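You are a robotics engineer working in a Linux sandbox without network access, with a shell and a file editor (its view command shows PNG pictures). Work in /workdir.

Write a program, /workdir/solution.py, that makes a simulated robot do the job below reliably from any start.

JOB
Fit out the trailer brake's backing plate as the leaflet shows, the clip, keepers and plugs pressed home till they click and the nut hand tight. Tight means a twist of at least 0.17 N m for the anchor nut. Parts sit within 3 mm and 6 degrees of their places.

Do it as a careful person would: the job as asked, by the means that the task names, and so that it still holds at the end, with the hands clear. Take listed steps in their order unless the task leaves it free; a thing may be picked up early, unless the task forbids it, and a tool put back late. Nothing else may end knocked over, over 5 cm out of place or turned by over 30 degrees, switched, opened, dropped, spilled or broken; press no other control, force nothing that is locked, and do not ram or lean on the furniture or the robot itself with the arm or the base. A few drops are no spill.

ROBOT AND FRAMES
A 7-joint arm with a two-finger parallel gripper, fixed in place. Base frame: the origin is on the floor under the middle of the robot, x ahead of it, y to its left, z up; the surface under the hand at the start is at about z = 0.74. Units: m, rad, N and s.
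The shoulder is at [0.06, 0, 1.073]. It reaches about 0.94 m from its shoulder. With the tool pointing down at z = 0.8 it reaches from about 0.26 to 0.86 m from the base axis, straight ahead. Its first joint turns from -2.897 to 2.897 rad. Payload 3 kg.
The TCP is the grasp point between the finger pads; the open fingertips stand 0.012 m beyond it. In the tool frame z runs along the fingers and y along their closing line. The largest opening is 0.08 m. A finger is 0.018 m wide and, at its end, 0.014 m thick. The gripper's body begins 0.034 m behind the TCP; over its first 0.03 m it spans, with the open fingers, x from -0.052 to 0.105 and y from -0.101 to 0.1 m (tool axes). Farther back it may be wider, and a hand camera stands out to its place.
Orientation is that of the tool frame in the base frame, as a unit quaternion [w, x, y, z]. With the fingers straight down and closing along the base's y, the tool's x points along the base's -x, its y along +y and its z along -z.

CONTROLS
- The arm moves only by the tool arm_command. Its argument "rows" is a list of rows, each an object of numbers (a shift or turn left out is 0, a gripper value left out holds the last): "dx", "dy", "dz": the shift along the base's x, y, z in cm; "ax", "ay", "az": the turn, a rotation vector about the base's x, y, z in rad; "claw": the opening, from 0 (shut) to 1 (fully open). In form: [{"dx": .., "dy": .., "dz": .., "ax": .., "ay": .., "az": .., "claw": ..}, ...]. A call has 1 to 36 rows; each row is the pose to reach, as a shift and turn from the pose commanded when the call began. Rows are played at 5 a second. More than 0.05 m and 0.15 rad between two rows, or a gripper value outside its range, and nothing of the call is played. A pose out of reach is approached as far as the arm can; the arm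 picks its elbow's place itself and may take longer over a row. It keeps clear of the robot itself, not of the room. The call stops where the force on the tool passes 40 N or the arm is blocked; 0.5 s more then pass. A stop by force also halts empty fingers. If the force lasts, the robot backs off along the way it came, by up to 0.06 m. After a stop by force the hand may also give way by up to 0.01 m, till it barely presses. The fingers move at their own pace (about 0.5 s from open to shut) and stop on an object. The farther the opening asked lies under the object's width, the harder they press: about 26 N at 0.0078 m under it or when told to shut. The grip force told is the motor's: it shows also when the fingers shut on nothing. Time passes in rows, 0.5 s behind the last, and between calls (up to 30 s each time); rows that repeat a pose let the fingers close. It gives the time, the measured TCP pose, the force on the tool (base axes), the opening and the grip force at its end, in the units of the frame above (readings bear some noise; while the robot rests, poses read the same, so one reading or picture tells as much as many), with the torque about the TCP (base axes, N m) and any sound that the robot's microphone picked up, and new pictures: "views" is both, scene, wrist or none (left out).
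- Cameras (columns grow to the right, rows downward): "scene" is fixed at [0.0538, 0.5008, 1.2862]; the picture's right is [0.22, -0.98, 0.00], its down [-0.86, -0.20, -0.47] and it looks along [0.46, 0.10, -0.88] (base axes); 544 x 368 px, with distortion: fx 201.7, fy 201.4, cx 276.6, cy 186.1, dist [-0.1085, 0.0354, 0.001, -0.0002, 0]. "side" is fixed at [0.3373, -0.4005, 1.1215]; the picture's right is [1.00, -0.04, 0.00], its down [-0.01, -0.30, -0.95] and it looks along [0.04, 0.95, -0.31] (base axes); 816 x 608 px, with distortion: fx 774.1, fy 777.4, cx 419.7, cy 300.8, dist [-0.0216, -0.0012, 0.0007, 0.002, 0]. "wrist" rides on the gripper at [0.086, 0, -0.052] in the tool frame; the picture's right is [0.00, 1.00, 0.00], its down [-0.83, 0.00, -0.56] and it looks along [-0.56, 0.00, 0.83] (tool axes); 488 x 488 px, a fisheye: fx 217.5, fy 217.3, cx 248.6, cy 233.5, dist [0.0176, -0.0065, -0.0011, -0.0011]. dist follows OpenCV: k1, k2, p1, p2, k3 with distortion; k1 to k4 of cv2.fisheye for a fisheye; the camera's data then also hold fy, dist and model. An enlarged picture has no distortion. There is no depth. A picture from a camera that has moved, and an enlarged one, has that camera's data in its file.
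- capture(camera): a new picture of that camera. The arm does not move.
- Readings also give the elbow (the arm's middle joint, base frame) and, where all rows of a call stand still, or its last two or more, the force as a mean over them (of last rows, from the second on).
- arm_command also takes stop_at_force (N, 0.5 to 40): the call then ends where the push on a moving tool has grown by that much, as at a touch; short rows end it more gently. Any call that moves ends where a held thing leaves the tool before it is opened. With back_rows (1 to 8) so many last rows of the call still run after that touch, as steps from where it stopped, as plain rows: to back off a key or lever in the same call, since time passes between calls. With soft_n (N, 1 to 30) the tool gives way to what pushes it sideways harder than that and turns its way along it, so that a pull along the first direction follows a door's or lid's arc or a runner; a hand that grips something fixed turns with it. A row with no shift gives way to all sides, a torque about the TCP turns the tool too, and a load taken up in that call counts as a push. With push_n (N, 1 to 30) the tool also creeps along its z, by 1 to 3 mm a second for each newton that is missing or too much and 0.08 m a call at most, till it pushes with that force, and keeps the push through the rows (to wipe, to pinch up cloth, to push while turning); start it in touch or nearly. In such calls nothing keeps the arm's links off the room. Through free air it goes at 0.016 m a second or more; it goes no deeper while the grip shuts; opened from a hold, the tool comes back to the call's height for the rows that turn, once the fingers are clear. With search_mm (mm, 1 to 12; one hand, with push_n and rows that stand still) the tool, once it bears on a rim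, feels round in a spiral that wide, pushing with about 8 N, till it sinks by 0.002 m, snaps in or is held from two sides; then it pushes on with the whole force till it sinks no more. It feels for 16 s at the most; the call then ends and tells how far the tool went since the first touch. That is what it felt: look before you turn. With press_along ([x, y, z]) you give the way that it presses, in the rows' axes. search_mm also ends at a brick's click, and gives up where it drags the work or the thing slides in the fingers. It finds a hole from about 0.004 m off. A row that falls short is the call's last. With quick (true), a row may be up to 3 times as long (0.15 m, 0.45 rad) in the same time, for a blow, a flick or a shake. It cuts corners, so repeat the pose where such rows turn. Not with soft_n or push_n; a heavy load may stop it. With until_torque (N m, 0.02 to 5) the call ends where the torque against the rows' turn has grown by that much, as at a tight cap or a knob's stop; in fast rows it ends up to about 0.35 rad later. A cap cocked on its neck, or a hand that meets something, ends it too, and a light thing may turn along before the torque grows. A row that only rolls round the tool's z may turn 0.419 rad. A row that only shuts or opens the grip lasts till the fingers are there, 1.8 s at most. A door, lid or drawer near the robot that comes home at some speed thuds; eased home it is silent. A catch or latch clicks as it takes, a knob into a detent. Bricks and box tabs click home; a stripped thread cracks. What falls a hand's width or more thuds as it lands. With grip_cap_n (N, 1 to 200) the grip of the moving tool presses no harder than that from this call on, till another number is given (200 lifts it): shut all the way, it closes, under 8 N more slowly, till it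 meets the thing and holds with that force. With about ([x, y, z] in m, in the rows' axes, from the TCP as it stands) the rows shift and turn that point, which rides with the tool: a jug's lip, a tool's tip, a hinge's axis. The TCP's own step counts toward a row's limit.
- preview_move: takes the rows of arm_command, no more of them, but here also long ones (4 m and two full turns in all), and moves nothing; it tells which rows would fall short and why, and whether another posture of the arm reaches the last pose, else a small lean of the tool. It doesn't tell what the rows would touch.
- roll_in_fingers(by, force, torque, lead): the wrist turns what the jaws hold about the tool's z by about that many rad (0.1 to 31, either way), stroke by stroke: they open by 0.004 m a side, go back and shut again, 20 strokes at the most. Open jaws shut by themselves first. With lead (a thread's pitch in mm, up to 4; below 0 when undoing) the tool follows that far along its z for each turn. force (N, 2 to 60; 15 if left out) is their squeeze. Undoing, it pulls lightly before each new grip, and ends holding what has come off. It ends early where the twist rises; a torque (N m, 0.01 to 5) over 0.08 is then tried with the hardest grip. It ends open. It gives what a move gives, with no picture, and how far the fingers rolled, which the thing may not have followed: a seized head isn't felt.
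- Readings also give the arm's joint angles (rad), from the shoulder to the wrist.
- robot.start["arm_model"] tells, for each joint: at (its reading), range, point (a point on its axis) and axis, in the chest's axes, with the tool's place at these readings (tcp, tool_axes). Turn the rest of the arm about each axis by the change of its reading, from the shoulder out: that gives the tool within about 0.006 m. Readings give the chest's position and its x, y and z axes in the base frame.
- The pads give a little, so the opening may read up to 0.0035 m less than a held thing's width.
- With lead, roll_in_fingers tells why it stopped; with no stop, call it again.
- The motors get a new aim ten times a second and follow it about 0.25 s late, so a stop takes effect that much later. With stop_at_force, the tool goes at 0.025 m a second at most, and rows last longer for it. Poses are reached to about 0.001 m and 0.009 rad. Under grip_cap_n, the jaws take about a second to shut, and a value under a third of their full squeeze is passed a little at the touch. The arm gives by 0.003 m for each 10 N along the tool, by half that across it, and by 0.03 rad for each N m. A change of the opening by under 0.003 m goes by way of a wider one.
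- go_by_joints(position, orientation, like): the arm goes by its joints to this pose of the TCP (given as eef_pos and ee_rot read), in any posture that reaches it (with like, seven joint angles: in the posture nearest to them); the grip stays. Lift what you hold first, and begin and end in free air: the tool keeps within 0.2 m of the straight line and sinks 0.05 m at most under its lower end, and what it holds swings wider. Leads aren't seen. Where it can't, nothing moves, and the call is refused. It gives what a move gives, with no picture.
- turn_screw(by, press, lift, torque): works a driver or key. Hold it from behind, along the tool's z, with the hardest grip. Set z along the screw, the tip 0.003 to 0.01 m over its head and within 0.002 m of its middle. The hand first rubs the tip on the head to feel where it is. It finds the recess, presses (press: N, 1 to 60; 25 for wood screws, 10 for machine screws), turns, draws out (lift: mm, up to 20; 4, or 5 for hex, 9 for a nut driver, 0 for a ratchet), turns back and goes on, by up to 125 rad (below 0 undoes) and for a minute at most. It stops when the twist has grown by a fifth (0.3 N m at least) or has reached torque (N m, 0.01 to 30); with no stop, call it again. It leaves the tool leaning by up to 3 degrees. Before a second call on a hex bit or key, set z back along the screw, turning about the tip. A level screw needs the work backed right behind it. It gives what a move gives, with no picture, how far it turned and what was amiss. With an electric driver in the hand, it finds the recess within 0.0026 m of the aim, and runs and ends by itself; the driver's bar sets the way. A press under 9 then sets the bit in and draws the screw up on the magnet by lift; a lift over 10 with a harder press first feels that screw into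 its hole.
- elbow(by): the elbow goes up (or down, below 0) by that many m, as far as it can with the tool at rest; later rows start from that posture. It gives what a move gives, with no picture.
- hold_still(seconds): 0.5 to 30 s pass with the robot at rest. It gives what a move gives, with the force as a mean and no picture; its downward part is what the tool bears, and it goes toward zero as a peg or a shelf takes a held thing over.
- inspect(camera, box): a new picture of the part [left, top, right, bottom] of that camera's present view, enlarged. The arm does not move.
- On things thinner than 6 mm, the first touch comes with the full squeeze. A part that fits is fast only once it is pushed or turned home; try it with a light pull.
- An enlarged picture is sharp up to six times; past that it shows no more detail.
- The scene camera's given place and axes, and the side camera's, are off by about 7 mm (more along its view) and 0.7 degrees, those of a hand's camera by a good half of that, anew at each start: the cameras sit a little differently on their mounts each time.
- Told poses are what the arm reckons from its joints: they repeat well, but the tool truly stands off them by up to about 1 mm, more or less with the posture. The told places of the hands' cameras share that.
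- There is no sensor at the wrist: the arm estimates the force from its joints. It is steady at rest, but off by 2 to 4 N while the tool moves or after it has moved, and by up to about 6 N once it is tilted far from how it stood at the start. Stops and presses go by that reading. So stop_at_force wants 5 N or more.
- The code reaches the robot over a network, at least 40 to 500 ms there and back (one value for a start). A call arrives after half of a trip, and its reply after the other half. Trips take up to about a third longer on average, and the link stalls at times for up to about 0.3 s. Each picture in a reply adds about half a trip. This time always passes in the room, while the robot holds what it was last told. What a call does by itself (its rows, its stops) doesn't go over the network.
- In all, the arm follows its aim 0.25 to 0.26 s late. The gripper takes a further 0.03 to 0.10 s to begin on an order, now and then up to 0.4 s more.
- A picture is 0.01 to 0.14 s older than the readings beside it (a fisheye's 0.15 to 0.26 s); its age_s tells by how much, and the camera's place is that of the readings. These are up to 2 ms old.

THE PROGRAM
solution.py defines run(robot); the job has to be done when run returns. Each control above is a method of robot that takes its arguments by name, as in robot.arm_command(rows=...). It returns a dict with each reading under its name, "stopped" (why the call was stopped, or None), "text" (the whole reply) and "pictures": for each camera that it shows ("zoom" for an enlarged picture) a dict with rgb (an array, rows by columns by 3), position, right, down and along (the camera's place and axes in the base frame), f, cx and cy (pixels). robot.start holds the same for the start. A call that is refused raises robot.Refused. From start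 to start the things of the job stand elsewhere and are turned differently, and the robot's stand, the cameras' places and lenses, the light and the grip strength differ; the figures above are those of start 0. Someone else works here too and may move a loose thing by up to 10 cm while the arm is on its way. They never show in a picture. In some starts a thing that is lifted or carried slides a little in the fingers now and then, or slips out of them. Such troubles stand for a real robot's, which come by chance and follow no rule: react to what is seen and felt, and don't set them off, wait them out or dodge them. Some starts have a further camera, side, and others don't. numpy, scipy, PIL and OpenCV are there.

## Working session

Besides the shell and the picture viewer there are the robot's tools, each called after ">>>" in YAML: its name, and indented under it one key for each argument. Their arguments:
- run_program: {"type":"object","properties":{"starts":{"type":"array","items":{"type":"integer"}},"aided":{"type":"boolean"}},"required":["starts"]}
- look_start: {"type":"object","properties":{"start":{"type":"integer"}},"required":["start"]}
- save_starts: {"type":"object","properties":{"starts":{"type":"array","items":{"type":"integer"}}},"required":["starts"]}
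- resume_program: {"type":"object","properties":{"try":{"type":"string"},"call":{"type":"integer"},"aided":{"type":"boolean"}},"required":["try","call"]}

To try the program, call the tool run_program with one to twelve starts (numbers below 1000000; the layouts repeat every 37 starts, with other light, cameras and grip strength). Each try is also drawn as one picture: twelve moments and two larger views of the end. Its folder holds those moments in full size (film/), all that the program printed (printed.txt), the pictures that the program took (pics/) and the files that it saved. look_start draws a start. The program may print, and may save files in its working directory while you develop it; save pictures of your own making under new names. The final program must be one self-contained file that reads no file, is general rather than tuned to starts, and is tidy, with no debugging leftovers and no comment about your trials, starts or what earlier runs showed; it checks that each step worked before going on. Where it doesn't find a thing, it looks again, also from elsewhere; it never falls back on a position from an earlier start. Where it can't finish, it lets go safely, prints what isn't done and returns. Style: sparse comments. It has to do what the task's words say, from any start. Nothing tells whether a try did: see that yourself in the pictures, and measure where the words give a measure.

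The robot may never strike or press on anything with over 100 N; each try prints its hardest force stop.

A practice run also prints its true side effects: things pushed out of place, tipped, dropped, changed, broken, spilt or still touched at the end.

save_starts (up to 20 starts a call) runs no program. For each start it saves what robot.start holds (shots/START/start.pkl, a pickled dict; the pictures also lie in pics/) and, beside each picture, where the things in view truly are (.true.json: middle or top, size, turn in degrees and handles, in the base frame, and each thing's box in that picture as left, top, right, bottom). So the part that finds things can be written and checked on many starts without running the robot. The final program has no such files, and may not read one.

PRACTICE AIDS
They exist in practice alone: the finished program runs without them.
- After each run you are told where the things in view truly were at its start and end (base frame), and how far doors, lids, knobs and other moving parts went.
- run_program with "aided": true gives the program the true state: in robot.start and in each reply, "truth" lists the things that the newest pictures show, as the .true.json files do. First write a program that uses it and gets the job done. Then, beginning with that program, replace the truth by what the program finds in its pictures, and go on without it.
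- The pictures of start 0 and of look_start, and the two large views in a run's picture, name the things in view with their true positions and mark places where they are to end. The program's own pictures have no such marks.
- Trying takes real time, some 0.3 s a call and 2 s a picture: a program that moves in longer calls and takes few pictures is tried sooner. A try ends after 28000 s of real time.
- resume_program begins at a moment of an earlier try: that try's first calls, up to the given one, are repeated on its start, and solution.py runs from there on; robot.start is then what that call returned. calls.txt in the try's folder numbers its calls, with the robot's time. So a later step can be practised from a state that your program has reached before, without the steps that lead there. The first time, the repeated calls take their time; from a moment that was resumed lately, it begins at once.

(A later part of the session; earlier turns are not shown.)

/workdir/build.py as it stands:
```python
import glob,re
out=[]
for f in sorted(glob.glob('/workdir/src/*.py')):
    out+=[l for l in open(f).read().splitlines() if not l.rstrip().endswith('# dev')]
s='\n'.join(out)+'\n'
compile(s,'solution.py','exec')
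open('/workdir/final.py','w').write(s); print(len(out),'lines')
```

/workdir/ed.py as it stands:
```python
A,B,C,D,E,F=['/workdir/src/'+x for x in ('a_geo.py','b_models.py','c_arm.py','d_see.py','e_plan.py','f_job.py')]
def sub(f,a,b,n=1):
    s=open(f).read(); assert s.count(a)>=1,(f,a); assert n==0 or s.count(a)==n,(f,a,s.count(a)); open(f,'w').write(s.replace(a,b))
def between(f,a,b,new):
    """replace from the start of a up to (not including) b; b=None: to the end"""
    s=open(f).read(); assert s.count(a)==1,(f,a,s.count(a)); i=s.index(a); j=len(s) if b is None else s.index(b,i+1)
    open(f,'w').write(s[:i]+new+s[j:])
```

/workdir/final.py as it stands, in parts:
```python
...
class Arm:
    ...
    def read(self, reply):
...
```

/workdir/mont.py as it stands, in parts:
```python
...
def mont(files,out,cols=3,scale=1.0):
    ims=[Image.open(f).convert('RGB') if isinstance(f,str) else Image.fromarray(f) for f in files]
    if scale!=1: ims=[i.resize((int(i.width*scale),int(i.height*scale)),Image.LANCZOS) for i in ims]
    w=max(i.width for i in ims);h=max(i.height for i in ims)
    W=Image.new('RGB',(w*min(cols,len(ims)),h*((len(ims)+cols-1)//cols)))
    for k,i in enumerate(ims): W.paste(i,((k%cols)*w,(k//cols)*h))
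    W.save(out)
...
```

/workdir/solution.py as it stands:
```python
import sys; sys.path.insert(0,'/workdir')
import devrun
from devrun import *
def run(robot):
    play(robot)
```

View /workdir/runs/030_start92/film.png

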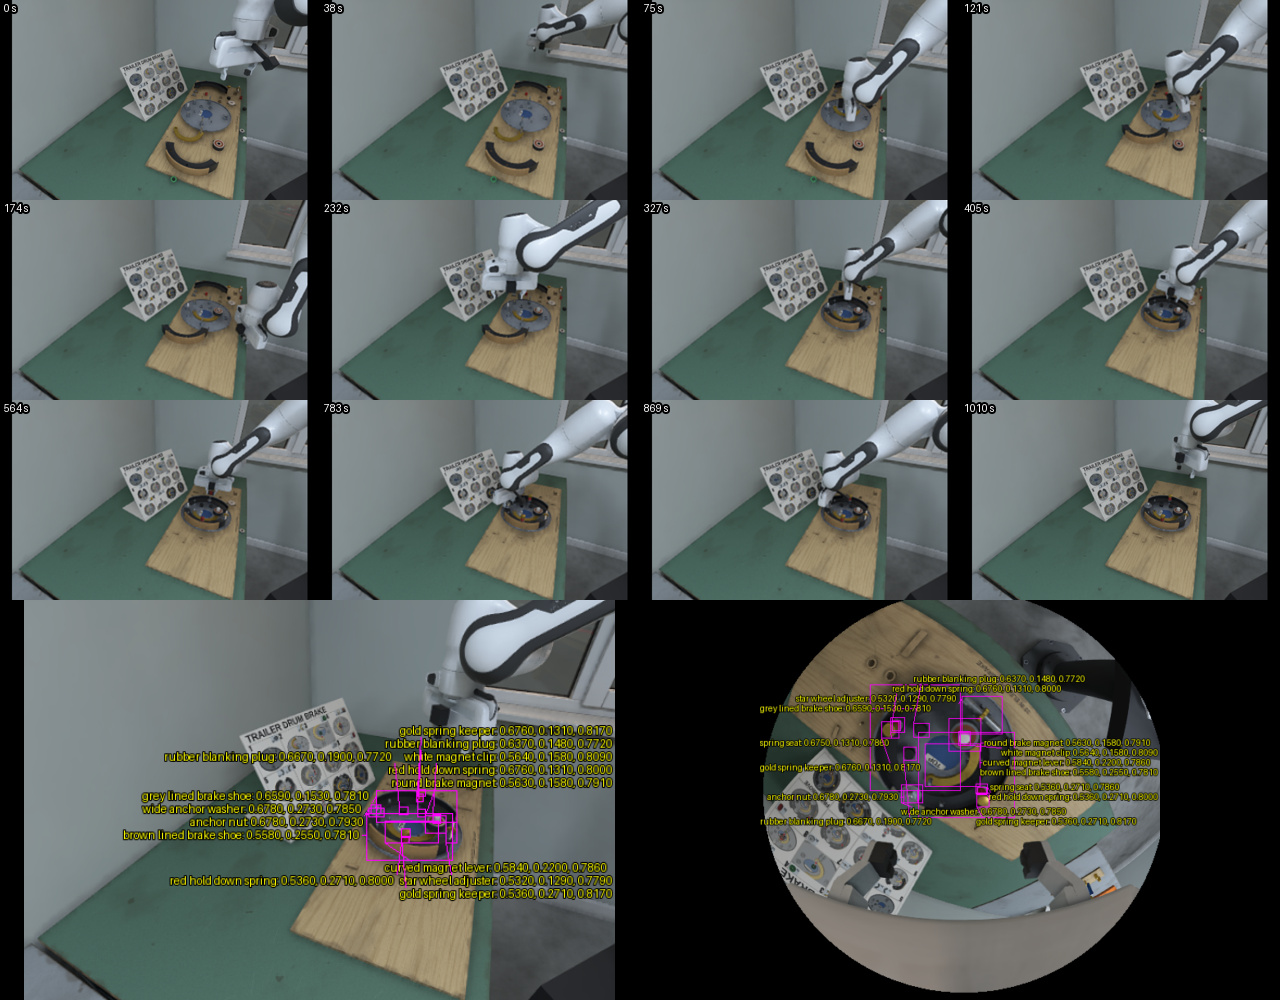

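```bash
cd /workdir && grep -A14 "===== 1 green" runs/030_start92/log.txt | grep -E "check|inserted" | cut -c1-120; rm -rf tmp/src_030; cp -r src tmp/src_030; python3 build.py && python3 lint.py | head -3 && awk 'length>120' final.py && cp final.py solution.py && cp final.py tmp/solution_031.py && grep -n "log(\|keep(\|open(\|# dev\|pickle\|import " solution.py; sed -n 1,30p solution.py
```

```text
  76   125 inserted [-0.1 0.4 2.5 2.1 0.1 3.6] None [-1.7 -0.3 0.3]
  79   128 check 0.46 0.95 [-0.2 -0.4 -0.5 0.3 -0.1 0.0]
2421 lines
undefined set()
long lines []
[(403, "# Plate frame, in mm: origin in the middle of the plate's face, y toward its TOP mark."), (964, "# Log red over green, log blue over green (both against the plate's grey), and their spread."), (1342, "# One picture tells little of a small part's distance, and parts slide downward rather than sideways."), (1356, '# The round band that the fingers take: its radius and its ends along the axis, in mm.'), (1453, 'dip = max(0, (R @ rot(askew * X))[:, 2] @ outward)  # The inner finger then hangs lower, over the web.'), (1646, 'beyond = floor.copy()  # What the part already leans on or lies under is not in its way.'), (1795, "# The nut's flats force the fingers apart at a twist of their squeeze times a flat's length, about 0.35 N m."), (1894, "# With the plate in the middle of each picture, the camera's roll can't be told from the plate's turn."), (2057, 'part.doubted = True  # Moved, or only hidden from here: the next close look tells.')]
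2:import functools
3:import itertools
5:import cv2
6:import numpy as np
7:from scipy.spatial import ConvexHull
8:from scipy.spatial.transform import Rotation
221:            self.blurred[blur] = np.log(cv2.GaussianBlur(self.rgb.astype(np.float32), (0, 0), blur) + 12)
792:            error = abs(np.log(radius / 0.035)) + abs(filled - 0.85)
972:    tones = np.log(rgb.astype(np.float32) / white.astype(np.float32) + 0.05)
1006:    distance = 1.3 ** round(np.log(C[2, 3]) / np.log(1.3))
"""Fits out the trailer brake's backing plate, guided by the wrist camera."""
import functools
import itertools

import cv2
import numpy as np
from scipy.spatial import ConvexHull
from scipy.spatial.transform import Rotation

MM = 1e-3
X, Y, Z = np.eye(3)


# ---------------------------------------------------------------- poses

def rot(vec):
    return cv2.Rodrigues(np.asarray(vec, float))[0]


def rotvec(R):
    return Rotation.from_matrix(R).as_rotvec()


def pose(p=(0, 0, 0), R=None):
    T = np.eye(4)
    T[:3, 3] = p
    if R is not None:
        T[:3, :3] = R
    return T
```

```bash
cd /workdir && cat > tmp/e.py <<'EOF'
from ed import *
sub(F,"times a flat's length, about 0.35 N m.","times a flat's length: 0.26 N m at 20 N.")
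EOF
PYTHONPATH=. python3 tmp/e.py && python3 build.py && python3 lint.py | head -3 && awk 'length>120' final.py && cp final.py solution.py && cp final.py tmp/solution_031.py && python3 -c "import ast;ast.parse(open('solution.py').read())"
```

```text
2421 lines
undefined set()
long lines []
[(403, "# Plate frame, in mm: origin in the middle of the plate's face, y toward its TOP mark."), (964, "# Log red over green, log blue over green (both against the plate's grey), and their spread."), (1342, "# One picture tells little of a small part's distance, and parts slide downward rather than sideways."), (1356, '# The round band that the fingers take: its radius and its ends along the axis, in mm.'), (1453, 'dip = max(0, (R @ rot(askew * X))[:, 2] @ outward)  # The inner finger then hangs lower, over the web.'), (1646, 'beyond = floor.copy()  # What the part already leans on or lies under is not in its way.'), (1795, "# The nut's flats force the fingers apart at a twist of their squeeze times a flat's length: 0.26 N m at 20 N."), (1894, "# With the plate in the middle of each picture, the camera's roll can't be told from the plate's turn."), (2057, 'part.doubted = True  # Moved, or only hidden from here: the next close look tells.')]
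```

>>> run_program:
  starts: [97,98,99,100,101,102,103,104,105,106,107,108]

```text
start 97: the program ran to its end; ended at 1074 s after 633 calls; force stops 0; side effects: none; picture: runs/031_start97/film.png
truly, at the start (base frame, m): curved magnet lever middle [0.471, 0.544, 0.782], turned -45.0 degrees; short green spring middle [0.311, 0.658, 0.755], turned -106.0 degrees; round brake magnet middle [0.291, 0.442, 0.759], turned -80.0 degrees; brown lined brake shoe middle [0.384, 0.612, 0.769], turned -45.0 degrees; grey lined brake shoe middle [0.796, 0.186, 0.769], turned -45.0 degrees; star wheel adjuster middle [0.936, 0.109, 0.754], turned 43.0 degrees; spring seat middle [0.766, 0.337, 0.76], turned -45.0 degrees; red hold down spring middle [0.765, 0.027, 0.76], turned 137.0 degrees; spring seat middle [0.799, 0.304, 0.76], turned -45.0 degrees; red hold down spring middle [0.497, 0.214, 0.76], turned -2.0 degrees; wide anchor washer middle [0.601, 0.17, 0.759], turned -45.0 degrees; white magnet clip middle [0.42, 0.298, 0.756], turned 145.0 degrees; gold spring keeper middle [0.383, 0.431, 0.754], turned 80.0 degrees; rubber blanking plug middle [0.717, 0.033, 0.758], turned -148.0 degrees; gold spring keeper middle [0.53, 0.127, 0.746], turned -98.0 degrees; rubber blanking plug middle [0.571, 0.1, 0.749], turned 56.0 degrees
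truly, at the end (base frame, m): curved magnet lever middle [0.548, 0.398, 0.786], turned -45.0 degrees; short green spring middle [0.527, 0.337, 0.775], turned 179.0 degrees; round brake magnet middle [0.526, 0.337, 0.791], turned -105.0 degrees; brown lined brake shoe middle [0.521, 0.432, 0.781], turned -45.0 degrees; grey lined brake shoe middle [0.623, 0.331, 0.781], turned -45.0 degrees; star wheel adjuster middle [0.496, 0.306, 0.779], turned 135.0 degrees; spring seat middle [0.5, 0.448, 0.786], turned -20.0 degrees; red hold down spring middle [0.64, 0.308, 0.8], turned 92.0 degrees; spring seat middle [0.639, 0.308, 0.786], turned -55.0 degrees; red hold down spring middle [0.499, 0.449, 0.8], turned 84.0 degrees; wide anchor washer middle [0.642, 0.45, 0.785], turned 39.0 degrees; white magnet clip middle [0.527, 0.336, 0.809], turned 130.0 degrees; gold spring keeper middle [0.64, 0.309, 0.817], turned 55.0 degrees; rubber blanking plug middle [0.6, 0.325, 0.772], turned -73.0 degrees; gold spring keeper middle [0.499, 0.449, 0.817], turned -43.0 degrees; rubber blanking plug middle [0.63, 0.368, 0.772], turned 172.0 degrees

start 98: the program ran to its end; ended at 1029 s after 609 calls; force stops 0; side effects: none; picture: runs/031_start98/film.png
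truly, at the start (base frame, m): curved magnet lever middle [0.471, 0.332, 0.782], turned -45.0 degrees; short green spring middle [0.499, -0.057, 0.746], turned 162.0 degrees; round brake magnet middle [0.359, 0.541, 0.756], turned -170.0 degrees; brown lined brake shoe middle [0.384, 0.4, 0.769], turned -45.0 degrees; grey lined brake shoe middle [0.868, -0.045, 0.769], turned -46.0 degrees; star wheel adjuster middle [0.738, -0.213, 0.763], turned 87.0 degrees; spring seat middle [0.766, 0.125, 0.76], turned -45.0 degrees; red hold down spring middle [0.613, -0.166, 0.751], turned -67.0 degrees; spring seat middle [0.799, 0.092, 0.76], turned -45.0 degrees; red hold down spring middle [0.917, 0.128, 0.751], turned -131.0 degrees; wide anchor washer middle [0.601, -0.042, 0.759], turned -45.0 degrees; white magnet clip middle [0.311, 0.157, 0.751], turned 18.0 degrees; gold spring keeper middle [0.666, -0.107, 0.754], turned 133.0 degrees; rubber blanking plug middle [0.359, 0.123, 0.758], turned -30.0 degrees; gold spring keeper middle [0.748, 0.222, 0.746], turned 66.0 degrees; rubber blanking plug middle [0.436, 0.013, 0.749], turned 15.0 degrees
truly, at the end (base frame, m): curved magnet lever middle [0.548, 0.184, 0.786], turned -45.0 degrees; short green spring middle [0.527, 0.123, 0.775], turned -173.0 degrees; round brake magnet middle [0.527, 0.123, 0.791], turned 126.0 degrees; brown lined brake shoe middle [0.521, 0.22, 0.781], turned -45.0 degrees; grey lined brake shoe middle [0.623, 0.118, 0.781], turned -45.0 degrees; star wheel adjuster middle [0.497, 0.092, 0.779], turned -45.0 degrees; spring seat middle [0.499, 0.235, 0.786], turned -40.0 degrees; red hold down spring middle [0.499, 0.235, 0.8], turned 37.0 degrees; spring seat middle [0.639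, 0.096, 0.786], turned -90.0 degrees; red hold down spring middle [0.639, 0.096, 0.8], turned 98.0 degrees; wide anchor washer middle [0.642, 0.238, 0.785], turned 40.0 degrees; white magnet clip middle [0.527, 0.123, 0.809], turned 4.0 degrees; gold spring keeper middle [0.499, 0.236, 0.817], turned 158.0 degrees; rubber blanking plug middle [0.63, 0.155, 0.771], turned 93.0 degrees; gold spring keeper middle [0.639, 0.096, 0.817], turned -19.0 degrees; rubber blanking plug middle [0.6, 0.112, 0.772], turned 90.0 degrees

start 99: the program ran to its end; ended at 1041 s after 632 calls; force stops 0; side effects: none; picture: runs/031_start99/film.png
truly, at the start (base frame, m): curved magnet lever middle [0.294, 0.509, 0.782], turned -45.0 degrees; short green spring middle [0.073, 0.479, 0.755], turned -168.0 degrees; round brake magnet middle [0.093, 0.409, 0.759], turned -25.0 degrees; brown lined brake shoe middle [0.169, 0.687, 0.766], turned 62.0 degrees; grey lined brake shoe middle [0.619, 0.15, 0.769], turned -45.0 degrees; star wheel adjuster middle [0.6, -0.014, 0.763], turned 47.0 degrees; spring seat middle [0.589, 0.302, 0.76], turned -45.0 degrees; red hold down spring middle [0.571, 0.267, 0.76], turned -134.0 degrees; spring seat middle [0.622, 0.269, 0.76], turned -45.0 degrees; red hold down spring middle [0.719, 0.073, 0.748], turned 45.0 degrees; wide anchor washer middle [0.424, 0.134, 0.759], turned -45.0 degrees; white magnet clip middle [0.204, 0.253, 0.747], turned -59.0 degrees; gold spring keeper middle [0.725, 0.266, 0.746], turned 116.0 degrees; rubber blanking plug middle [0.472, 0.185, 0.759], turned -45.0 degrees; gold spring keeper middle [0.257, 0.24, 0.754], turned -68.0 degrees; rubber blanking plug middle [0.407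, 0.039, 0.751], turned -48.0 degrees
truly, at the end (base frame, m): curved magnet lever middle [0.371, 0.362, 0.786], turned -44.0 degrees; short green spring middle [0.35, 0.3, 0.775], turned 177.0 degrees; round brake magnet middle [0.351, 0.3, 0.791], turned -79.0 degrees; brown lined brake shoe middle [0.345, 0.397, 0.781], turned -45.0 degrees; grey lined brake shoe middle [0.447, 0.295, 0.781], turned -45.0 degrees; star wheel adjuster middle [0.318, 0.27, 0.779], turned 135.0 degrees; spring seat middle [0.323, 0.412, 0.786], turned -10.0 degrees; red hold down spring middle [0.324, 0.413, 0.8], turned -30.0 degrees; spring seat middle [0.462, 0.273, 0.786], turned 60.0 degrees; red hold down spring middle [0.462, 0.272, 0.8], turned -73.0 degrees; wide anchor washer middle [0.464, 0.416, 0.785], turned 36.0 degrees; white magnet clip middle [0.351, 0.3, 0.809], turned -63.0 degrees; gold spring keeper middle [0.463, 0.273, 0.817], turned 91.0 degrees; rubber blanking plug middle [0.454, 0.332, 0.771], turned -100.0 degrees; gold spring keeper middle [0.323, 0.413, 0.817], turned -153.0 degrees; rubber blanking plug middle [0.424, 0.289, 0.772], turned -129.0 degrees

start 100: the program ran to its end; ended at 1103 s after 558 calls; force stops 0; side effects: none; picture: runs/031_start100/film.png
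truly, at the start (base frame, m): curved magnet lever middle [0.435, 0.367, 0.782], turned -45.0 degrees; short green spring middle [0.263, 0.178, 0.746], turned 3.0 degrees; round brake magnet middle [0.239, 0.341, 0.759], turned -26.0 degrees; brown lined brake shoe middle [0.359, 0.512, 0.769], turned -21.0 degrees; grey lined brake shoe middle [0.76, 0.009, 0.769], turned -45.0 degrees; star wheel adjuster middle [0.672, -0.185, 0.763], turned -65.0 degrees; spring seat middle [0.73, 0.161, 0.76], turned -45.0 degrees; red hold down spring middle [0.876, 0.012, 0.76], turned -114.0 degrees; spring seat middle [0.764, 0.127, 0.76], turned -45.0 degrees; red hold down spring middle [0.717, 0.249, 0.751], turned 175.0 degrees; wide anchor washer middle [0.566, -0.007, 0.759], turned -45.0 degrees; white magnet clip middle [0.296, 0.366, 0.756], turned -67.0 degrees; gold spring keeper middle [0.616, 0.366, 0.746], turned -138.0 degrees; rubber blanking plug middle [0.703, 0.129, 0.759], turned -29.0 degrees; gold spring keeper middle [0.803, -0.073, 0.754], turned 122.0 degrees; rubber blanking plug middle [0.846, -0.048, 0.758], turned -8.0 degrees
truly, at the end (base frame, m): curved magnet lever middle [0.513, 0.22, 0.786], turned -45.0 degrees; short green spring middle [0.492, 0.159, 0.775], turned -73.0 degrees; round brake magnet middle [0.492, 0.159, 0.791], turned -91.0 degrees; brown lined brake shoe middle [0.487, 0.255, 0.781], turned -45.0 degrees; grey lined brake shoe middle [0.588, 0.154, 0.781], turned -45.0 degrees; star wheel adjuster middle [0.461, 0.127, 0.779], turned -45.0 degrees; spring seat middle [0.465, 0.271, 0.786], turned -36.0 degrees; red hold down spring middle [0.603, 0.132, 0.8], turned -159.0 degrees; spring seat middle [0.604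, 0.131, 0.786], turned -90.0 degrees; red hold down spring middle [0.465, 0.27, 0.8], turned -100.0 degrees; wide anchor washer middle [0.606, 0.274, 0.785], turned 40.0 degrees; white magnet clip middle [0.492, 0.159, 0.809], turned -102.0 degrees; gold spring keeper middle [0.464, 0.272, 0.817], turned 177.0 degrees; rubber blanking plug middle [0.595, 0.19, 0.772], turned 66.0 degrees; gold spring keeper middle [0.604, 0.131, 0.817], turned 147.0 degrees; rubber blanking plug middle [0.565, 0.148, 0.772], turned 77.0 degrees

start 101: the program ran to its end; ended at 950 s after 576 calls; force stops 0; side effects: none; picture: runs/031_start101/film.png
truly, at the start (base frame, m): curved magnet lever middle [0.435, 0.438, 0.782], turned -45.0 degrees; short green spring middle [0.256, 0.549, 0.755], turned 170.0 degrees; round brake magnet middle [0.232, 0.397, 0.759], turned 32.0 degrees; brown lined brake shoe middle [0.348, 0.506, 0.769], turned -45.0 degrees; grey lined brake shoe middle [0.818, 0.032, 0.769], turned -176.0 degrees; star wheel adjuster middle [0.448, 0.077, 0.754], turned 142.0 degrees; spring seat middle [0.73, 0.231, 0.76], turned -45.0 degrees; red hold down spring middle [0.833, 0.246, 0.751], turned 28.0 degrees; spring seat middle [0.764, 0.198, 0.76], turned -45.0 degrees; red hold down spring middle [0.687, -0.076, 0.76], turned 132.0 degrees; wide anchor washer middle [0.566, 0.064, 0.759], turned -45.0 degrees; white magnet clip middle [0.301, 0.26, 0.756], turned 140.0 degrees; gold spring keeper middle [0.71, -0.153, 0.746], turned -170.0 degrees; rubber blanking plug middle [0.533, -0.014, 0.751], turned 131.0 degrees; gold spring keeper middle [0.704, 0.175, 0.754], turned -52.0 degrees; rubber blanking plug middle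 [0.724, 0.32, 0.749], turned -134.0 degrees
truly, at the end (base frame, m): curved magnet lever middle [0.512, 0.291, 0.786], turned -45.0 degrees; short green spring middle [0.492, 0.23, 0.775], turned 74.0 degrees; round brake magnet middle [0.491, 0.229, 0.791], turned -13.0 degrees; brown lined brake shoe middle [0.486, 0.325, 0.781], turned -45.0 degrees; grey lined brake shoe middle [0.587, 0.224, 0.781], turned -45.0 degrees; star wheel adjuster middle [0.46, 0.199, 0.779], turned 135.0 degrees; spring seat middle [0.464, 0.342, 0.786], turned 139.0 degrees; red hold down spring middle [0.604, 0.202, 0.8], turned 152.0 degrees; spring seat middle [0.604, 0.201, 0.786], turned 30.0 degrees; red hold down spring middle [0.463, 0.341, 0.8], turned -113.0 degrees; wide anchor washer middle [0.606, 0.344, 0.785], turned 40.0 degrees; white magnet clip middle [0.491, 0.229, 0.809], turned 116.0 degrees; gold spring keeper middle [0.603, 0.201, 0.817], turned -155.0 degrees; rubber blanking plug middle [0.594, 0.261, 0.771], turned -98.0 degrees; gold spring keeper middle [0.464, 0.342, 0.817], turned -37.0 degrees; rubber blanking plug middle [0.564, 0.218, 0.771], turned -59.0 degrees

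start 102: the program ran to its end; ended at 963 s after 607 calls; force stops 0; side effects: none; picture: runs/031_start102/film.png
truly, at the start (base frame, m): curved magnet lever middle [0.4, 0.403, 0.782], turned -45.0 degrees; short green spring middle [0.438, 0.054, 0.755], turned -35.0 degrees; round brake magnet middle [0.328, 0.138, 0.756], turned 173.0 degrees; brown lined brake shoe middle [0.243, 0.528, 0.769], turned 158.0 degrees; grey lined brake shoe middle [0.823, -0.029, 0.766], turned 171.0 degrees; star wheel adjuster middle [0.56, -0.054, 0.763], turned 120.0 degrees; spring seat middle [0.695, 0.196, 0.76], turned -45.0 degrees; red hold down spring middle [0.492, -0.004, 0.76], turned -133.0 degrees; spring seat middle [0.728, 0.163, 0.76], turned -45.0 degrees; red hold down spring middle [0.619, -0.031, 0.76], turned -31.0 degrees; wide anchor washer middle [0.53, 0.028, 0.759], turned -45.0 degrees; white magnet clip middle [0.234, 0.332, 0.756], turned 159.0 degrees; gold spring keeper middle [0.735, 0.232, 0.746], turned 180.0 degrees; rubber blanking plug middle [0.713, 0.077, 0.758], turned -139.0 degrees; gold spring keeper middle [0.644, 0.329, 0.746], turned -69.0 degrees; rubber blanking plug middle [0.655, -0.091, 0.758], turned -100.0 degrees
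truly, at the end (base frame, m): curved magnet lever middle [0.476, 0.255, 0.786], turned -45.0 degrees; short green spring middle [0.455, 0.194, 0.775], turned -19.0 degrees; round brake magnet middle [0.456, 0.194, 0.791], turned -132.0 degrees; brown lined brake shoe middle [0.451, 0.29, 0.781], turned -45.0 degrees; grey lined brake shoe middle [0.552, 0.189, 0.781], turned -45.0 degrees; star wheel adjuster middle [0.424, 0.165, 0.779], turned 135.0 degrees; spring seat middle [0.429, 0.306, 0.786], turned -40.0 degrees; red hold down spring middle [0.429, 0.306, 0.8], turned -57.0 degrees; spring seat middle [0.568, 0.167, 0.786], turned 91.0 degrees; red hold down spring middle [0.569, 0.167, 0.8], turned 54.0 degrees; wide anchor washer middle [0.571, 0.309, 0.785], turned 40.0 degrees; white magnet clip middle [0.455, 0.194, 0.809], turned 115.0 degrees; gold spring keeper middle [0.569, 0.167, 0.817], turned -155.0 degrees; rubber blanking plug middle [0.53, 0.183, 0.771], turned -64.0 degrees; gold spring keeper middle [0.428, 0.306, 0.817], turned -24.0 degrees; rubber blanking plug middle [0.559, 0.226, 0.771], turned -75.0 degrees

start 103: the program ran to its end; ended at 1136 s after 628 calls; force stops 0; side effects: none; picture: runs/031_start103/film.png
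truly, at the start (base frame, m): curved magnet lever middle [0.435, 0.509, 0.782], turned -45.0 degrees; short green spring middle [0.264, 0.349, 0.751], turned 30.0 degrees; round brake magnet middle [0.218, 0.408, 0.759], turned -130.0 degrees; brown lined brake shoe middle [0.26, 0.63, 0.77], turned -42.0 degrees; grey lined brake shoe middle [0.863, 0.117, 0.767], turned -77.0 degrees; star wheel adjuster middle [0.693, -0.046, 0.763], turned -24.0 degrees; spring seat middle [0.73, 0.302, 0.76], turned -45.0 degrees; red hold down spring middle [0.765, 0.348, 0.748], turned 138.0 degrees; spring seat middle [0.764, 0.269, 0.76], turned -45.0 degrees; red hold down spring middle [0.424, 0.21, 0.76], turned 160.0 degrees; wide anchor washer middle [0.566, 0.134, 0.759], turned -45.0 degrees; white magnet clip middle [0.297, 0.535, 0.756], turned 77.0 degrees; gold spring keeper middle [0.566, 0.062, 0.754], turned 121.0 degrees; rubber blanking plug middle [0.508, 0.081, 0.749], turned 87.0 degrees; gold spring keeper middle [0.872, 0.335, 0.746], turned -97.0 degrees; rubber blanking plug middle [0.486, 0.121, 0.75], turned -43.0 degrees
truly, at the end (base frame, m): curved magnet lever middle [0.513, 0.362, 0.786], turned -45.0 degrees; short green spring middle [0.491, 0.3, 0.775], turned 92.0 degrees; round brake magnet middle [0.491, 0.301, 0.791], turned 175.0 degrees; brown lined brake shoe middle [0.486, 0.397, 0.781], turned -45.0 degrees; grey lined brake shoe middle [0.588, 0.295, 0.781], turned -44.0 degrees; star wheel adjuster middle [0.461, 0.269, 0.779], turned -45.0 degrees; spring seat middle [0.464, 0.413, 0.786], turned 140.0 degrees; red hold down spring middle [0.604, 0.273, 0.8], turned -33.0 degrees; spring seat middle [0.604, 0.274, 0.786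], turned 40.0 degrees; red hold down spring middle [0.464, 0.413, 0.8], turned 84.0 degrees; wide anchor washer middle [0.607, 0.415, 0.785], turned 10.0 degrees; white magnet clip middle [0.492, 0.301, 0.809], turned 22.0 degrees; gold spring keeper middle [0.464, 0.413, 0.817], turned 106.0 degrees; rubber blanking plug middle [0.565, 0.289, 0.772], turned 172.0 degrees; gold spring keeper middle [0.604, 0.273, 0.817], turned 147.0 degrees; rubber blanking plug middle [0.595, 0.332, 0.772], turned 6.0 degrees

start 104: the program ran to its end; ended at 983 s after 568 calls; force stops 0; side effects: none; picture: runs/031_start104/film.png
truly, at the start (base frame, m): curved magnet lever middle [0.435, 0.509, 0.782], turned -45.0 degrees; short green spring middle [0.339, 0.436, 0.755], turned -73.0 degrees; round brake magnet middle [0.205, 0.41, 0.758], turned -108.0 degrees; brown lined brake shoe middle [0.325, 0.609, 0.769], turned -66.0 degrees; grey lined brake shoe middle [0.826, 0.156, 0.769], turned -36.0 degrees; star wheel adjuster middle [0.647, 0.031, 0.767], turned -45.0 degrees; spring seat middle [0.73, 0.302, 0.76], turned -45.0 degrees; red hold down spring middle [0.695, 0.427, 0.751], turned -46.0 degrees; spring seat middle [0.764, 0.269, 0.76], turned -45.0 degrees; red hold down spring middle [0.66, 0.112, 0.76], turned 145.0 degrees; wide anchor washer middle [0.566, 0.134, 0.759], turned -45.0 degrees; white magnet clip middle [0.346, 0.235, 0.747], turned -85.0 degrees; gold spring keeper middle [0.708, -0.008, 0.754], turned 100.0 degrees; rubber blanking plug middle [0.679, 0.058, 0.758], turned 55.0 degrees; gold spring keeper middle [0.778, 0.343, 0.746], turned -141.0 degrees; rubber blanking plug middle [0.429, 0.175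, 0.749], turned 136.0 degrees
truly, at the end (base frame, m): curved magnet lever middle [0.513, 0.362, 0.786], turned -45.0 degrees; short green spring middle [0.492, 0.301, 0.775], turned -69.0 degrees; round brake magnet middle [0.492, 0.3, 0.791], turned 135.0 degrees; brown lined brake shoe middle [0.487, 0.396, 0.781], turned -45.0 degrees; grey lined brake shoe middle [0.588, 0.295, 0.781], turned -45.0 degrees; star wheel adjuster middle [0.461, 0.269, 0.779], turned -45.0 degrees; spring seat middle [0.464, 0.413, 0.786], turned -40.0 degrees; red hold down spring middle [0.604, 0.273, 0.8], turned -132.0 degrees; spring seat middle [0.604, 0.273, 0.786], turned -100.0 degrees; red hold down spring middle [0.465, 0.413, 0.8], turned -141.0 degrees; wide anchor washer middle [0.607, 0.415, 0.785], turned 40.0 degrees; white magnet clip middle [0.492, 0.301, 0.809], turned -101.0 degrees; gold spring keeper middle [0.464, 0.413, 0.817], turned 155.0 degrees; rubber blanking plug middle [0.565, 0.289, 0.771], turned 110.0 degrees; gold spring keeper middle [0.604, 0.273, 0.817], turned -66.0 degrees; rubber blanking plug middle [0.595, 0.332, 0.772], turned 72.0 degrees

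start 105: the program ran to its end; ended at 1012 s after 622 calls; force stops 0; side effects: none; picture: runs/031_start105/film.png
truly, at the start (base frame, m): curved magnet lever middle [0.223, 0.65, 0.782], turned -45.0 degrees; short green spring middle [0.068, 0.499, 0.755], turned 126.0 degrees; round brake magnet middle [0.0, 0.578, 0.759], turned -19.0 degrees; brown lined brake shoe middle [0.136, 0.718, 0.769], turned -45.0 degrees; grey lined brake shoe middle [0.652, 0.359, 0.766], turned 125.0 degrees; star wheel adjuster middle [0.408, 0.161, 0.763], turned 148.0 degrees; spring seat middle [0.518, 0.443, 0.76], turned -45.0 degrees; red hold down spring middle [0.514, 0.544, 0.751], turned -92.0 degrees; spring seat middle [0.552, 0.41, 0.76], turned -45.0 degrees; red hold down spring middle [0.607, 0.455, 0.751], turned -148.0 degrees; wide anchor washer middle [0.354, 0.276, 0.759], turned -45.0 degrees; white magnet clip middle [0.091, 0.835, 0.747], turned 128.0 degrees; gold spring keeper middle [0.425, 0.325, 0.754], turned 88.0 degrees; rubber blanking plug middle [0.564, 0.488, 0.751], turned -24.0 degrees; gold spring keeper middle [0.585, 0.174, 0.751], turned 25.0 degrees; rubber blanking plug middle [0.512, 0.226, 0.758], turned 106.0 degrees
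truly, at the end (base frame, m): curved magnet lever middle [0.301, 0.504, 0.786], turned -45.0 degrees; short green spring middle [0.28, 0.443, 0.775], turned 111.0 degrees; round brake magnet middle [0.28, 0.444, 0.791], turned -55.0 degrees; brown lined brake shoe middle [0.274, 0.538, 0.781], turned -45.0 degrees; grey lined brake shoe middle [0.376, 0.436, 0.781], turned -45.0 degrees; star wheel adjuster middle [0.249, 0.411, 0.779], turned -45.0 degrees; spring seat middle [0.253, 0.554, 0.786], turned -10.0 degrees; red hold down spring middle [0.253, 0.555, 0.8], turned -37.0 degrees; spring seat middle [0.393, 0.414, 0.786], turned -120.0 degrees; red hold down spring middle [0.392, 0.413, 0.8], turned 156.0 degrees; wide anchor washer middle [0.395, 0.556, 0.785], turned 40.0 degrees; white magnet clip middle [0.28, 0.443, 0.809], turned 93.0 degrees; gold spring keeper middle [0.392, 0.415, 0.817], turned 80.0 degrees; rubber blanking plug middle [0.353, 0.431, 0.771], turned 46.0 degrees; gold spring keeper middle [0.252, 0.555, 0.817], turned 15.0 degrees; rubber blanking plug middle [0.383, 0.474, 0.771], turned 161.0 degrees

start 106: the program ran to its end; ended at 896 s after 559 calls; force stops 0; side effects: none; picture: runs/031_start106/film.png
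truly, at the start (base frame, m): curved magnet lever middle [0.294, 0.579, 0.782], turned -45.0 degrees; short green spring middle [0.235, 0.289, 0.746], turned -162.0 degrees; round brake magnet middle [0.08, 0.46, 0.757], turned 116.0 degrees; brown lined brake shoe middle [0.246, 0.748, 0.767], turned 122.0 degrees; grey lined brake shoe middle [0.684, 0.176, 0.769], turned -30.0 degrees; star wheel adjuster middle [0.505, 0.102, 0.767], turned -45.0 degrees; spring seat middle [0.589, 0.373, 0.76], turned -45.0 degrees; red hold down spring middle [0.539, 0.522, 0.751], turned -176.0 degrees; spring seat middle [0.622, 0.339, 0.76], turned -45.0 degrees; red hold down spring middle [0.739, 0.353, 0.751], turned 40.0 degrees; wide anchor washer middle [0.424, 0.205, 0.759], turned -45.0 degrees; white magnet clip middle [0.347, 0.228, 0.756], turned -168.0 degrees; gold spring keeper middle [0.54, 0.205, 0.754], turned -35.0 degrees; rubber blanking plug middle [0.175, 0.4, 0.758], turned 123.0 degrees; gold spring keeper middle [0.591, 0.461, 0.746], turned -51.0 degrees; rubber blanking plug middle [0.614, 0.272, 0.758], turned 180.0 degrees
truly, at the end (base frame, m): curved magnet lever middle [0.371, 0.433, 0.786], turned -45.0 degrees; short green spring middle [0.35, 0.372, 0.775], turned -168.0 degrees; round brake magnet middle [0.35, 0.371, 0.791], turned 48.0 degrees; brown lined brake shoe middle [0.345, 0.468, 0.781], turned -45.0 degrees; grey lined brake shoe middle [0.447, 0.367, 0.781], turned -45.0 degrees; star wheel adjuster middle [0.319, 0.341, 0.779], turned -45.0 degrees; spring seat middle [0.323, 0.484, 0.786], turned -30.0 degrees; red hold down spring middle [0.323, 0.484, 0.8], turned 130.0 degrees; spring seat middle [0.464, 0.344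, 0.786], turned -110.0 degrees; red hold down spring middle [0.463, 0.344, 0.8], turned -35.0 degrees; wide anchor washer middle [0.464, 0.487, 0.785], turned 40.0 degrees; white magnet clip middle [0.35, 0.372, 0.809], turned -152.0 degrees; gold spring keeper middle [0.323, 0.484, 0.817], turned -50.0 degrees; rubber blanking plug middle [0.454, 0.403, 0.772], turned 88.0 degrees; gold spring keeper middle [0.463, 0.344, 0.817], turned -26.0 degrees; rubber blanking plug middle [0.424, 0.361, 0.772], turned -125.0 degrees

start 107: the program ran to its end; ended at 1080 s after 552 calls; force stops 0; side effects: none; picture: runs/031_start107/film.png
truly, at the start (base frame, m): curved magnet lever middle [0.223, 0.65, 0.782], turned -45.0 degrees; short green spring middle [0.118, 0.442, 0.755], turned -37.0 degrees; round brake magnet middle [0.046, 0.582, 0.759], turned 100.0 degrees; brown lined brake shoe middle [0.102, 0.775, 0.769], turned 148.0 degrees; grey lined brake shoe middle [0.621, 0.231, 0.766], turned 14.0 degrees; star wheel adjuster middle [0.484, 0.105, 0.763], turned 109.0 degrees; spring seat middle [0.518, 0.443, 0.76], turned -45.0 degrees; red hold down spring middle [0.368, 0.214, 0.76], turned 95.0 degrees; spring seat middle [0.552, 0.41, 0.76], turned -45.0 degrees; red hold down spring middle [0.692, 0.473, 0.751], turned 121.0 degrees; wide anchor washer middle [0.354, 0.276, 0.759], turned -45.0 degrees; white magnet clip middle [0.368, 0.683, 0.747], turned -98.0 degrees; gold spring keeper middle [0.503, 0.53, 0.75], turned -143.0 degrees; rubber blanking plug middle [0.465, 0.194, 0.758], turned -158.0 degrees; gold spring keeper middle [0.162, 0.351, 0.746], turned -84.0 degrees; rubber blanking plug middle [0.456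, 0.279, 0.758], turned -115.0 degrees
truly, at the end (base frame, m): curved magnet lever middle [0.301, 0.503, 0.786], turned -45.0 degrees; short green spring middle [0.281, 0.442, 0.775], turned -22.0 degrees; round brake magnet middle [0.28, 0.442, 0.791], turned 55.0 degrees; brown lined brake shoe middle [0.274, 0.538, 0.781], turned -45.0 degrees; grey lined brake shoe middle [0.376, 0.437, 0.781], turned -45.0 degrees; star wheel adjuster middle [0.249, 0.411, 0.779], turned 135.0 degrees; spring seat middle [0.253, 0.554, 0.786], turned -10.0 degrees; red hold down spring middle [0.252, 0.554, 0.8], turned -179.0 degrees; spring seat middle [0.392, 0.415, 0.786], turned 80.0 degrees; red hold down spring middle [0.393, 0.414, 0.8], turned 167.0 degrees; wide anchor washer middle [0.395, 0.557, 0.785], turned -140.0 degrees; white magnet clip middle [0.28, 0.442, 0.809], turned -103.0 degrees; gold spring keeper middle [0.392, 0.414, 0.817], turned -131.0 degrees; rubber blanking plug middle [0.383, 0.473, 0.772], turned -12.0 degrees; gold spring keeper middle [0.252, 0.554, 0.817], turned -138.0 degrees; rubber blanking plug middle [0.353, 0.431, 0.771], turned -71.0 degrees

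start 108: the program ran to its end; ended at 1209 s after 643 calls; force stops 0; side effects: none; picture: runs/031_start108/film.png
truly, at the start (base frame, m): curved magnet lever middle [0.435, 0.438, 0.782], turned -45.0 degrees; short green spring middle [0.402, 0.133, 0.751], turned 135.0 degrees; round brake magnet middle [0.242, 0.478, 0.759], turned 146.0 degrees; brown lined brake shoe middle [0.33, 0.61, 0.767], turned 68.0 degrees; grey lined brake shoe middle [0.76, 0.08, 0.769], turned -45.0 degrees; star wheel adjuster middle [0.607, -0.043, 0.763], turned -139.0 degrees; spring seat middle [0.73, 0.231, 0.76], turned -45.0 degrees; red hold down spring middle [0.87, 0.286, 0.751], turned 74.0 degrees; spring seat middle [0.764, 0.198, 0.76], turned -45.0 degrees; red hold down spring middle [0.48, 0.057, 0.751], turned 89.0 degrees; wide anchor washer middle [0.566, 0.064, 0.759], turned -45.0 degrees; white magnet clip middle [0.194, 0.367, 0.756], turned -25.0 degrees; gold spring keeper middle [0.653, 0.153, 0.754], turned -45.0 degrees; rubber blanking plug middle [0.63, -0.12, 0.749], turned -70.0 degrees; gold spring keeper middle [0.432, 0.091, 0.746], turned -20.0 degrees; rubber blanking plug middle [0.827, -0.033, 0.751], turned -135.0 degrees
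truly, at the end (base frame, m): curved magnet lever middle [0.513, 0.291, 0.786], turned -44.0 degrees; short green spring middle [0.493, 0.229, 0.775], turned -19.0 degrees; round brake magnet middle [0.493, 0.229, 0.791], turned 111.0 degrees; brown lined brake shoe middle [0.486, 0.326, 0.781], turned -45.0 degrees; grey lined brake shoe middle [0.588, 0.225, 0.781], turned -44.0 degrees; star wheel adjuster middle [0.461, 0.199, 0.779], turned -45.0 degrees; spring seat middle [0.464, 0.342, 0.786], turned 0.0 degrees; red hold down spring middle [0.603, 0.203, 0.8], turned 45.0 degrees; spring seat middle [0.604, 0.203, 0.786], turned 90.0 degrees; red hold down spring middle [0.464, 0.342, 0.8], turned 165.0 degrees; wide anchor washer middle [0.606, 0.345, 0.785], turned 40.0 degrees; white magnet clip middle [0.493, 0.229, 0.809], turned -70.0 degrees; gold spring keeper middle [0.604, 0.202, 0.817], turned -30.0 degrees; rubber blanking plug middle [0.595, 0.261, 0.772], turned 15.0 degrees; gold spring keeper middle [0.464, 0.342, 0.817], turned 35.0 degrees; rubber blanking plug middle [0.565, 0.219, 0.771], turned 100.0 degrees
```

```bash
cd /workdir; for d in runs/031*; do echo "$d printed=[$(cat $d/printed.txt)] pics $(ls $d/pics | grep -c png) last $(ls $d/pics | grep png | sort -n | tail -1) $(awk '{print $4}' $d/calls.txt | sort | uniq -c | tr '\n' ' ' | tr -s ' ')"; done; ls runs/031_start97; head -5 runs/031_start97/calls.txt; ls runs/031_start97/pics | tail -4; cat mont.py; cmp solution.py final.py && echo same
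```

```text
runs/031_start100 printed=[] pics 143 last 611_zoom.png  410 arm_command 23 capture 8 elbow 117 inspect 
runs/031_start101 printed=[] pics 147 last 627_zoom.png  429 arm_command 23 capture 3 elbow 121 inspect 
runs/031_start102 printed=[] pics 176 last 659_zoom.png  430 arm_command 33 capture 3 elbow 1 hold_still 140 inspect 
runs/031_start103 printed=[] pics 161 last 681_zoom.png  470 arm_command 23 capture 135 inspect 
runs/031_start104 printed=[] pics 147 last 619_zoom.png  423 arm_command 23 capture 1 elbow 121 inspect 
runs/031_start105 printed=[] pics 170 last 673_zoom.png  453 arm_command 28 capture 2 elbow 139 inspect 
runs/031_start106 printed=[] pics 143 last 609_zoom.png  418 arm_command 23 capture 1 elbow 117 inspect 
runs/031_start107 printed=[] pics 139 last 605_zoom.png  411 arm_command 23 capture 5 elbow 113 inspect 
runs/031_start108 printed=[] pics 178 last 697_zoom.png  462 arm_command 28 capture 6 elbow 147 inspect 
runs/031_start97 printed=[] pics 172 last 686_zoom.png  459 arm_command 29 capture 4 elbow 1 hold_still 140 inspect 
runs/031_start98 printed=[] pics 156 last 662_zoom.png  449 arm_command 23 capture 7 elbow 130 inspect 
runs/031_start99 printed=[] pics 160 last 686_zoom.png  466 arm_command 23 capture 9 elbow 134 inspect 
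calls.txt
film
film.png
pics
printed.txt
solution.py
1 2.8 s arm_command
2 3.0 s capture
3 7.2 s arm_command
4 7.3 s inspect
5 10.5 s arm_command
525_wrist.json
525_wrist.png
686_zoom.json
686_zoom.png
import sys
from PIL import Image
def mont(files,out,cols=3,scale=1.0):
    ims=[Image.open(f).convert('RGB') if isinstance(f,str) else Image.fromarray(f) for f in files]
    if scale!=1: ims=[i.resize((int(i.width*scale),int(i.height*scale)),Image.LANCZOS) for i in ims]
    w=max(i.width for i in ims);h=max(i.height for i in ims)
    W=Image.new('RGB',(w*min(cols,len(ims)),h*((len(ims)+cols-1)//cols)))
    for k,i in enumerate(ims): W.paste(i,((k%cols)*w,(k//cols)*h))
    W.save(out)
if __name__=='__main__': mont(sys.argv[4:],sys.argv[1],int(sys.argv[2]),float(sys.argv[3]))
same
```

```bash
cd /workdir && python3 - <<'EOF'
import glob,os,numpy as np
from PIL import Image,ImageDraw
from mont import mont
z=[];e=[]
for k in range(97,109):
    d=f'runs/031_start{k}'
    f=sorted(glob.glob(d+'/pics/*_zoom.png'),key=lambda s:int(os.path.basename(s).split('_')[0]))[-1]
    im=Image.open(f).convert('RGB').resize((320,320),Image.LANCZOS); ImageDraw.Draw(im).text((4,4),str(k),fill=(255,255,0)); z.append(np.array(im))
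    im=Image.open(d+'/film.png').convert('RGB'); 
print(sorted(os.listdir(d+'/film')))
mont(z,'tmp/nuts031.png',4)
EOF
for k in 97 102 105 108; do echo "== $k"; awk '$4=="capture"||$4=="hold_still"{printf "%s:%s ", $1, substr($4,1,1)}' runs/031_start$k/calls.txt; echo; done
```

```text
['00_0s.png', '01_47s.png', '02_97s.png', '03_151s.png', '04_213s.png', '05_297s.png', '06_370s.png', '07_520s.png', '08_716s.png', '09_894s.png', '10_1047s.png', '11_1209s.png']
== 97
2:c 16:c 20:c 24:c 28:c 32:c 49:c 70:c 92:c 113:c 132:h 134:c 138:c 142:c 146:c 150:c 167:c 188:c 210:c 233:c 241:c 279:c 301:c 337:c 358:c 379:c 400:c 420:c 440:c 476:c 
== 102
2:c 16:c 20:c 24:c 28:c 32:c 48:c 67:c 71:c 75:c 79:c 83:c 98:h 100:c 105:c 109:c 113:c 117:c 133:c 154:c 175:c 195:c 217:c 238:c 261:c 284:c 305:c 328:c 348:c 370:c 391:c 411:c 430:c 451:c 
== 105
2:c 16:c 20:c 24:c 28:c 32:c 48:c 67:c 88:c 101:c 105:c 109:c 113:c 117:c 144:c 166:c 188:c 209:c 260:c 283:c 304:c 325:c 344:c 365:c 402:c 424:c 444:c 465:c 
== 108
2:c 16:c 20:c 24:c 28:c 32:c 49:c 100:c 121:c 142:c 161:c 181:c 202:c 256:c 268:c 273:c 278:c 282:c 286:c 306:c 326:c 348:c 369:c 405:c 426:c 447:c 465:c 486:c 
```

View /workdir/tmp/nuts031.png

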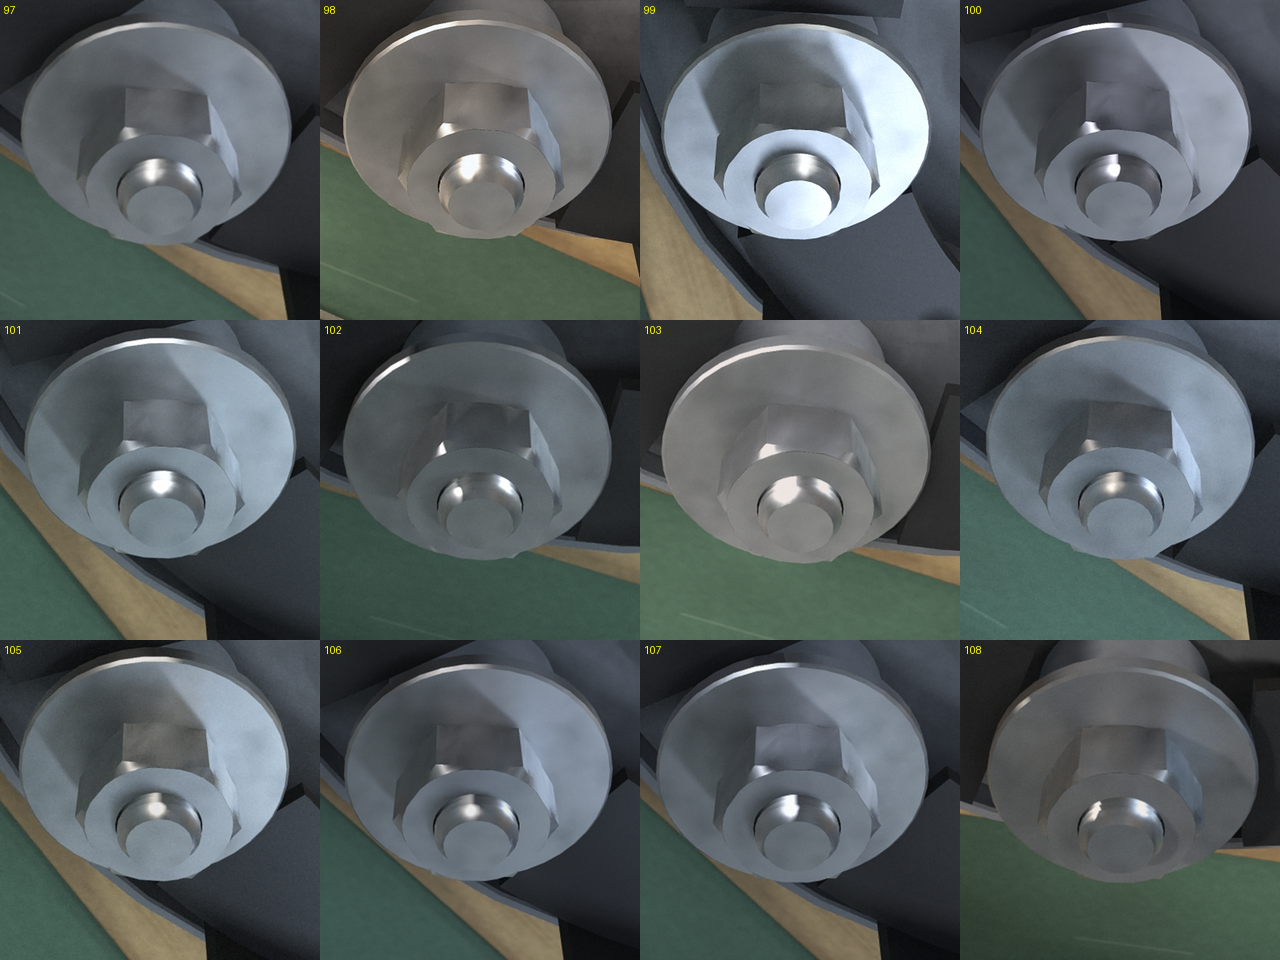

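```bash
cd /workdir && python3 - <<'EOF'
import glob,os,numpy as np
from PIL import Image,ImageDraw
from mont import mont
# picture numbers run ahead of call numbers; map by order of picture-taking calls
def pics(k):
    d=f'runs/031_start{k}'
    fs=sorted([f for f in glob.glob(d+'/pics/*.png') if not os.path.basename(f).startswith('000')],key=lambda s:int(os.path.basename(s).split('_')[0]))
    cs=[int(l.split()[0]) for l in open(d+'/calls.txt') if l.split()[3] in('capture','inspect')]
    print(k,len(fs),len(cs))
    return list(zip(cs,fs))
z=[]
for k,first in ((97,134),(102,67),(102,100),(105,101),(108,268)):
    p=pics(k); i=[c for c,_ in p].index(first)
    for c,f in p[i-4:i+1]:
        im=Image.open(f).convert('RGB').resize((250,250),Image.LANCZOS); ImageDraw.Draw(im).text((4,4),f'{k} call {c}',fill=(255,255,0)); z.append(np.array(im))
mont(z,'tmp/slips031.png',5)
EOF
```

```text
97 169 169
102 173 173
102 173 173
105 167 167
108 175 175
```

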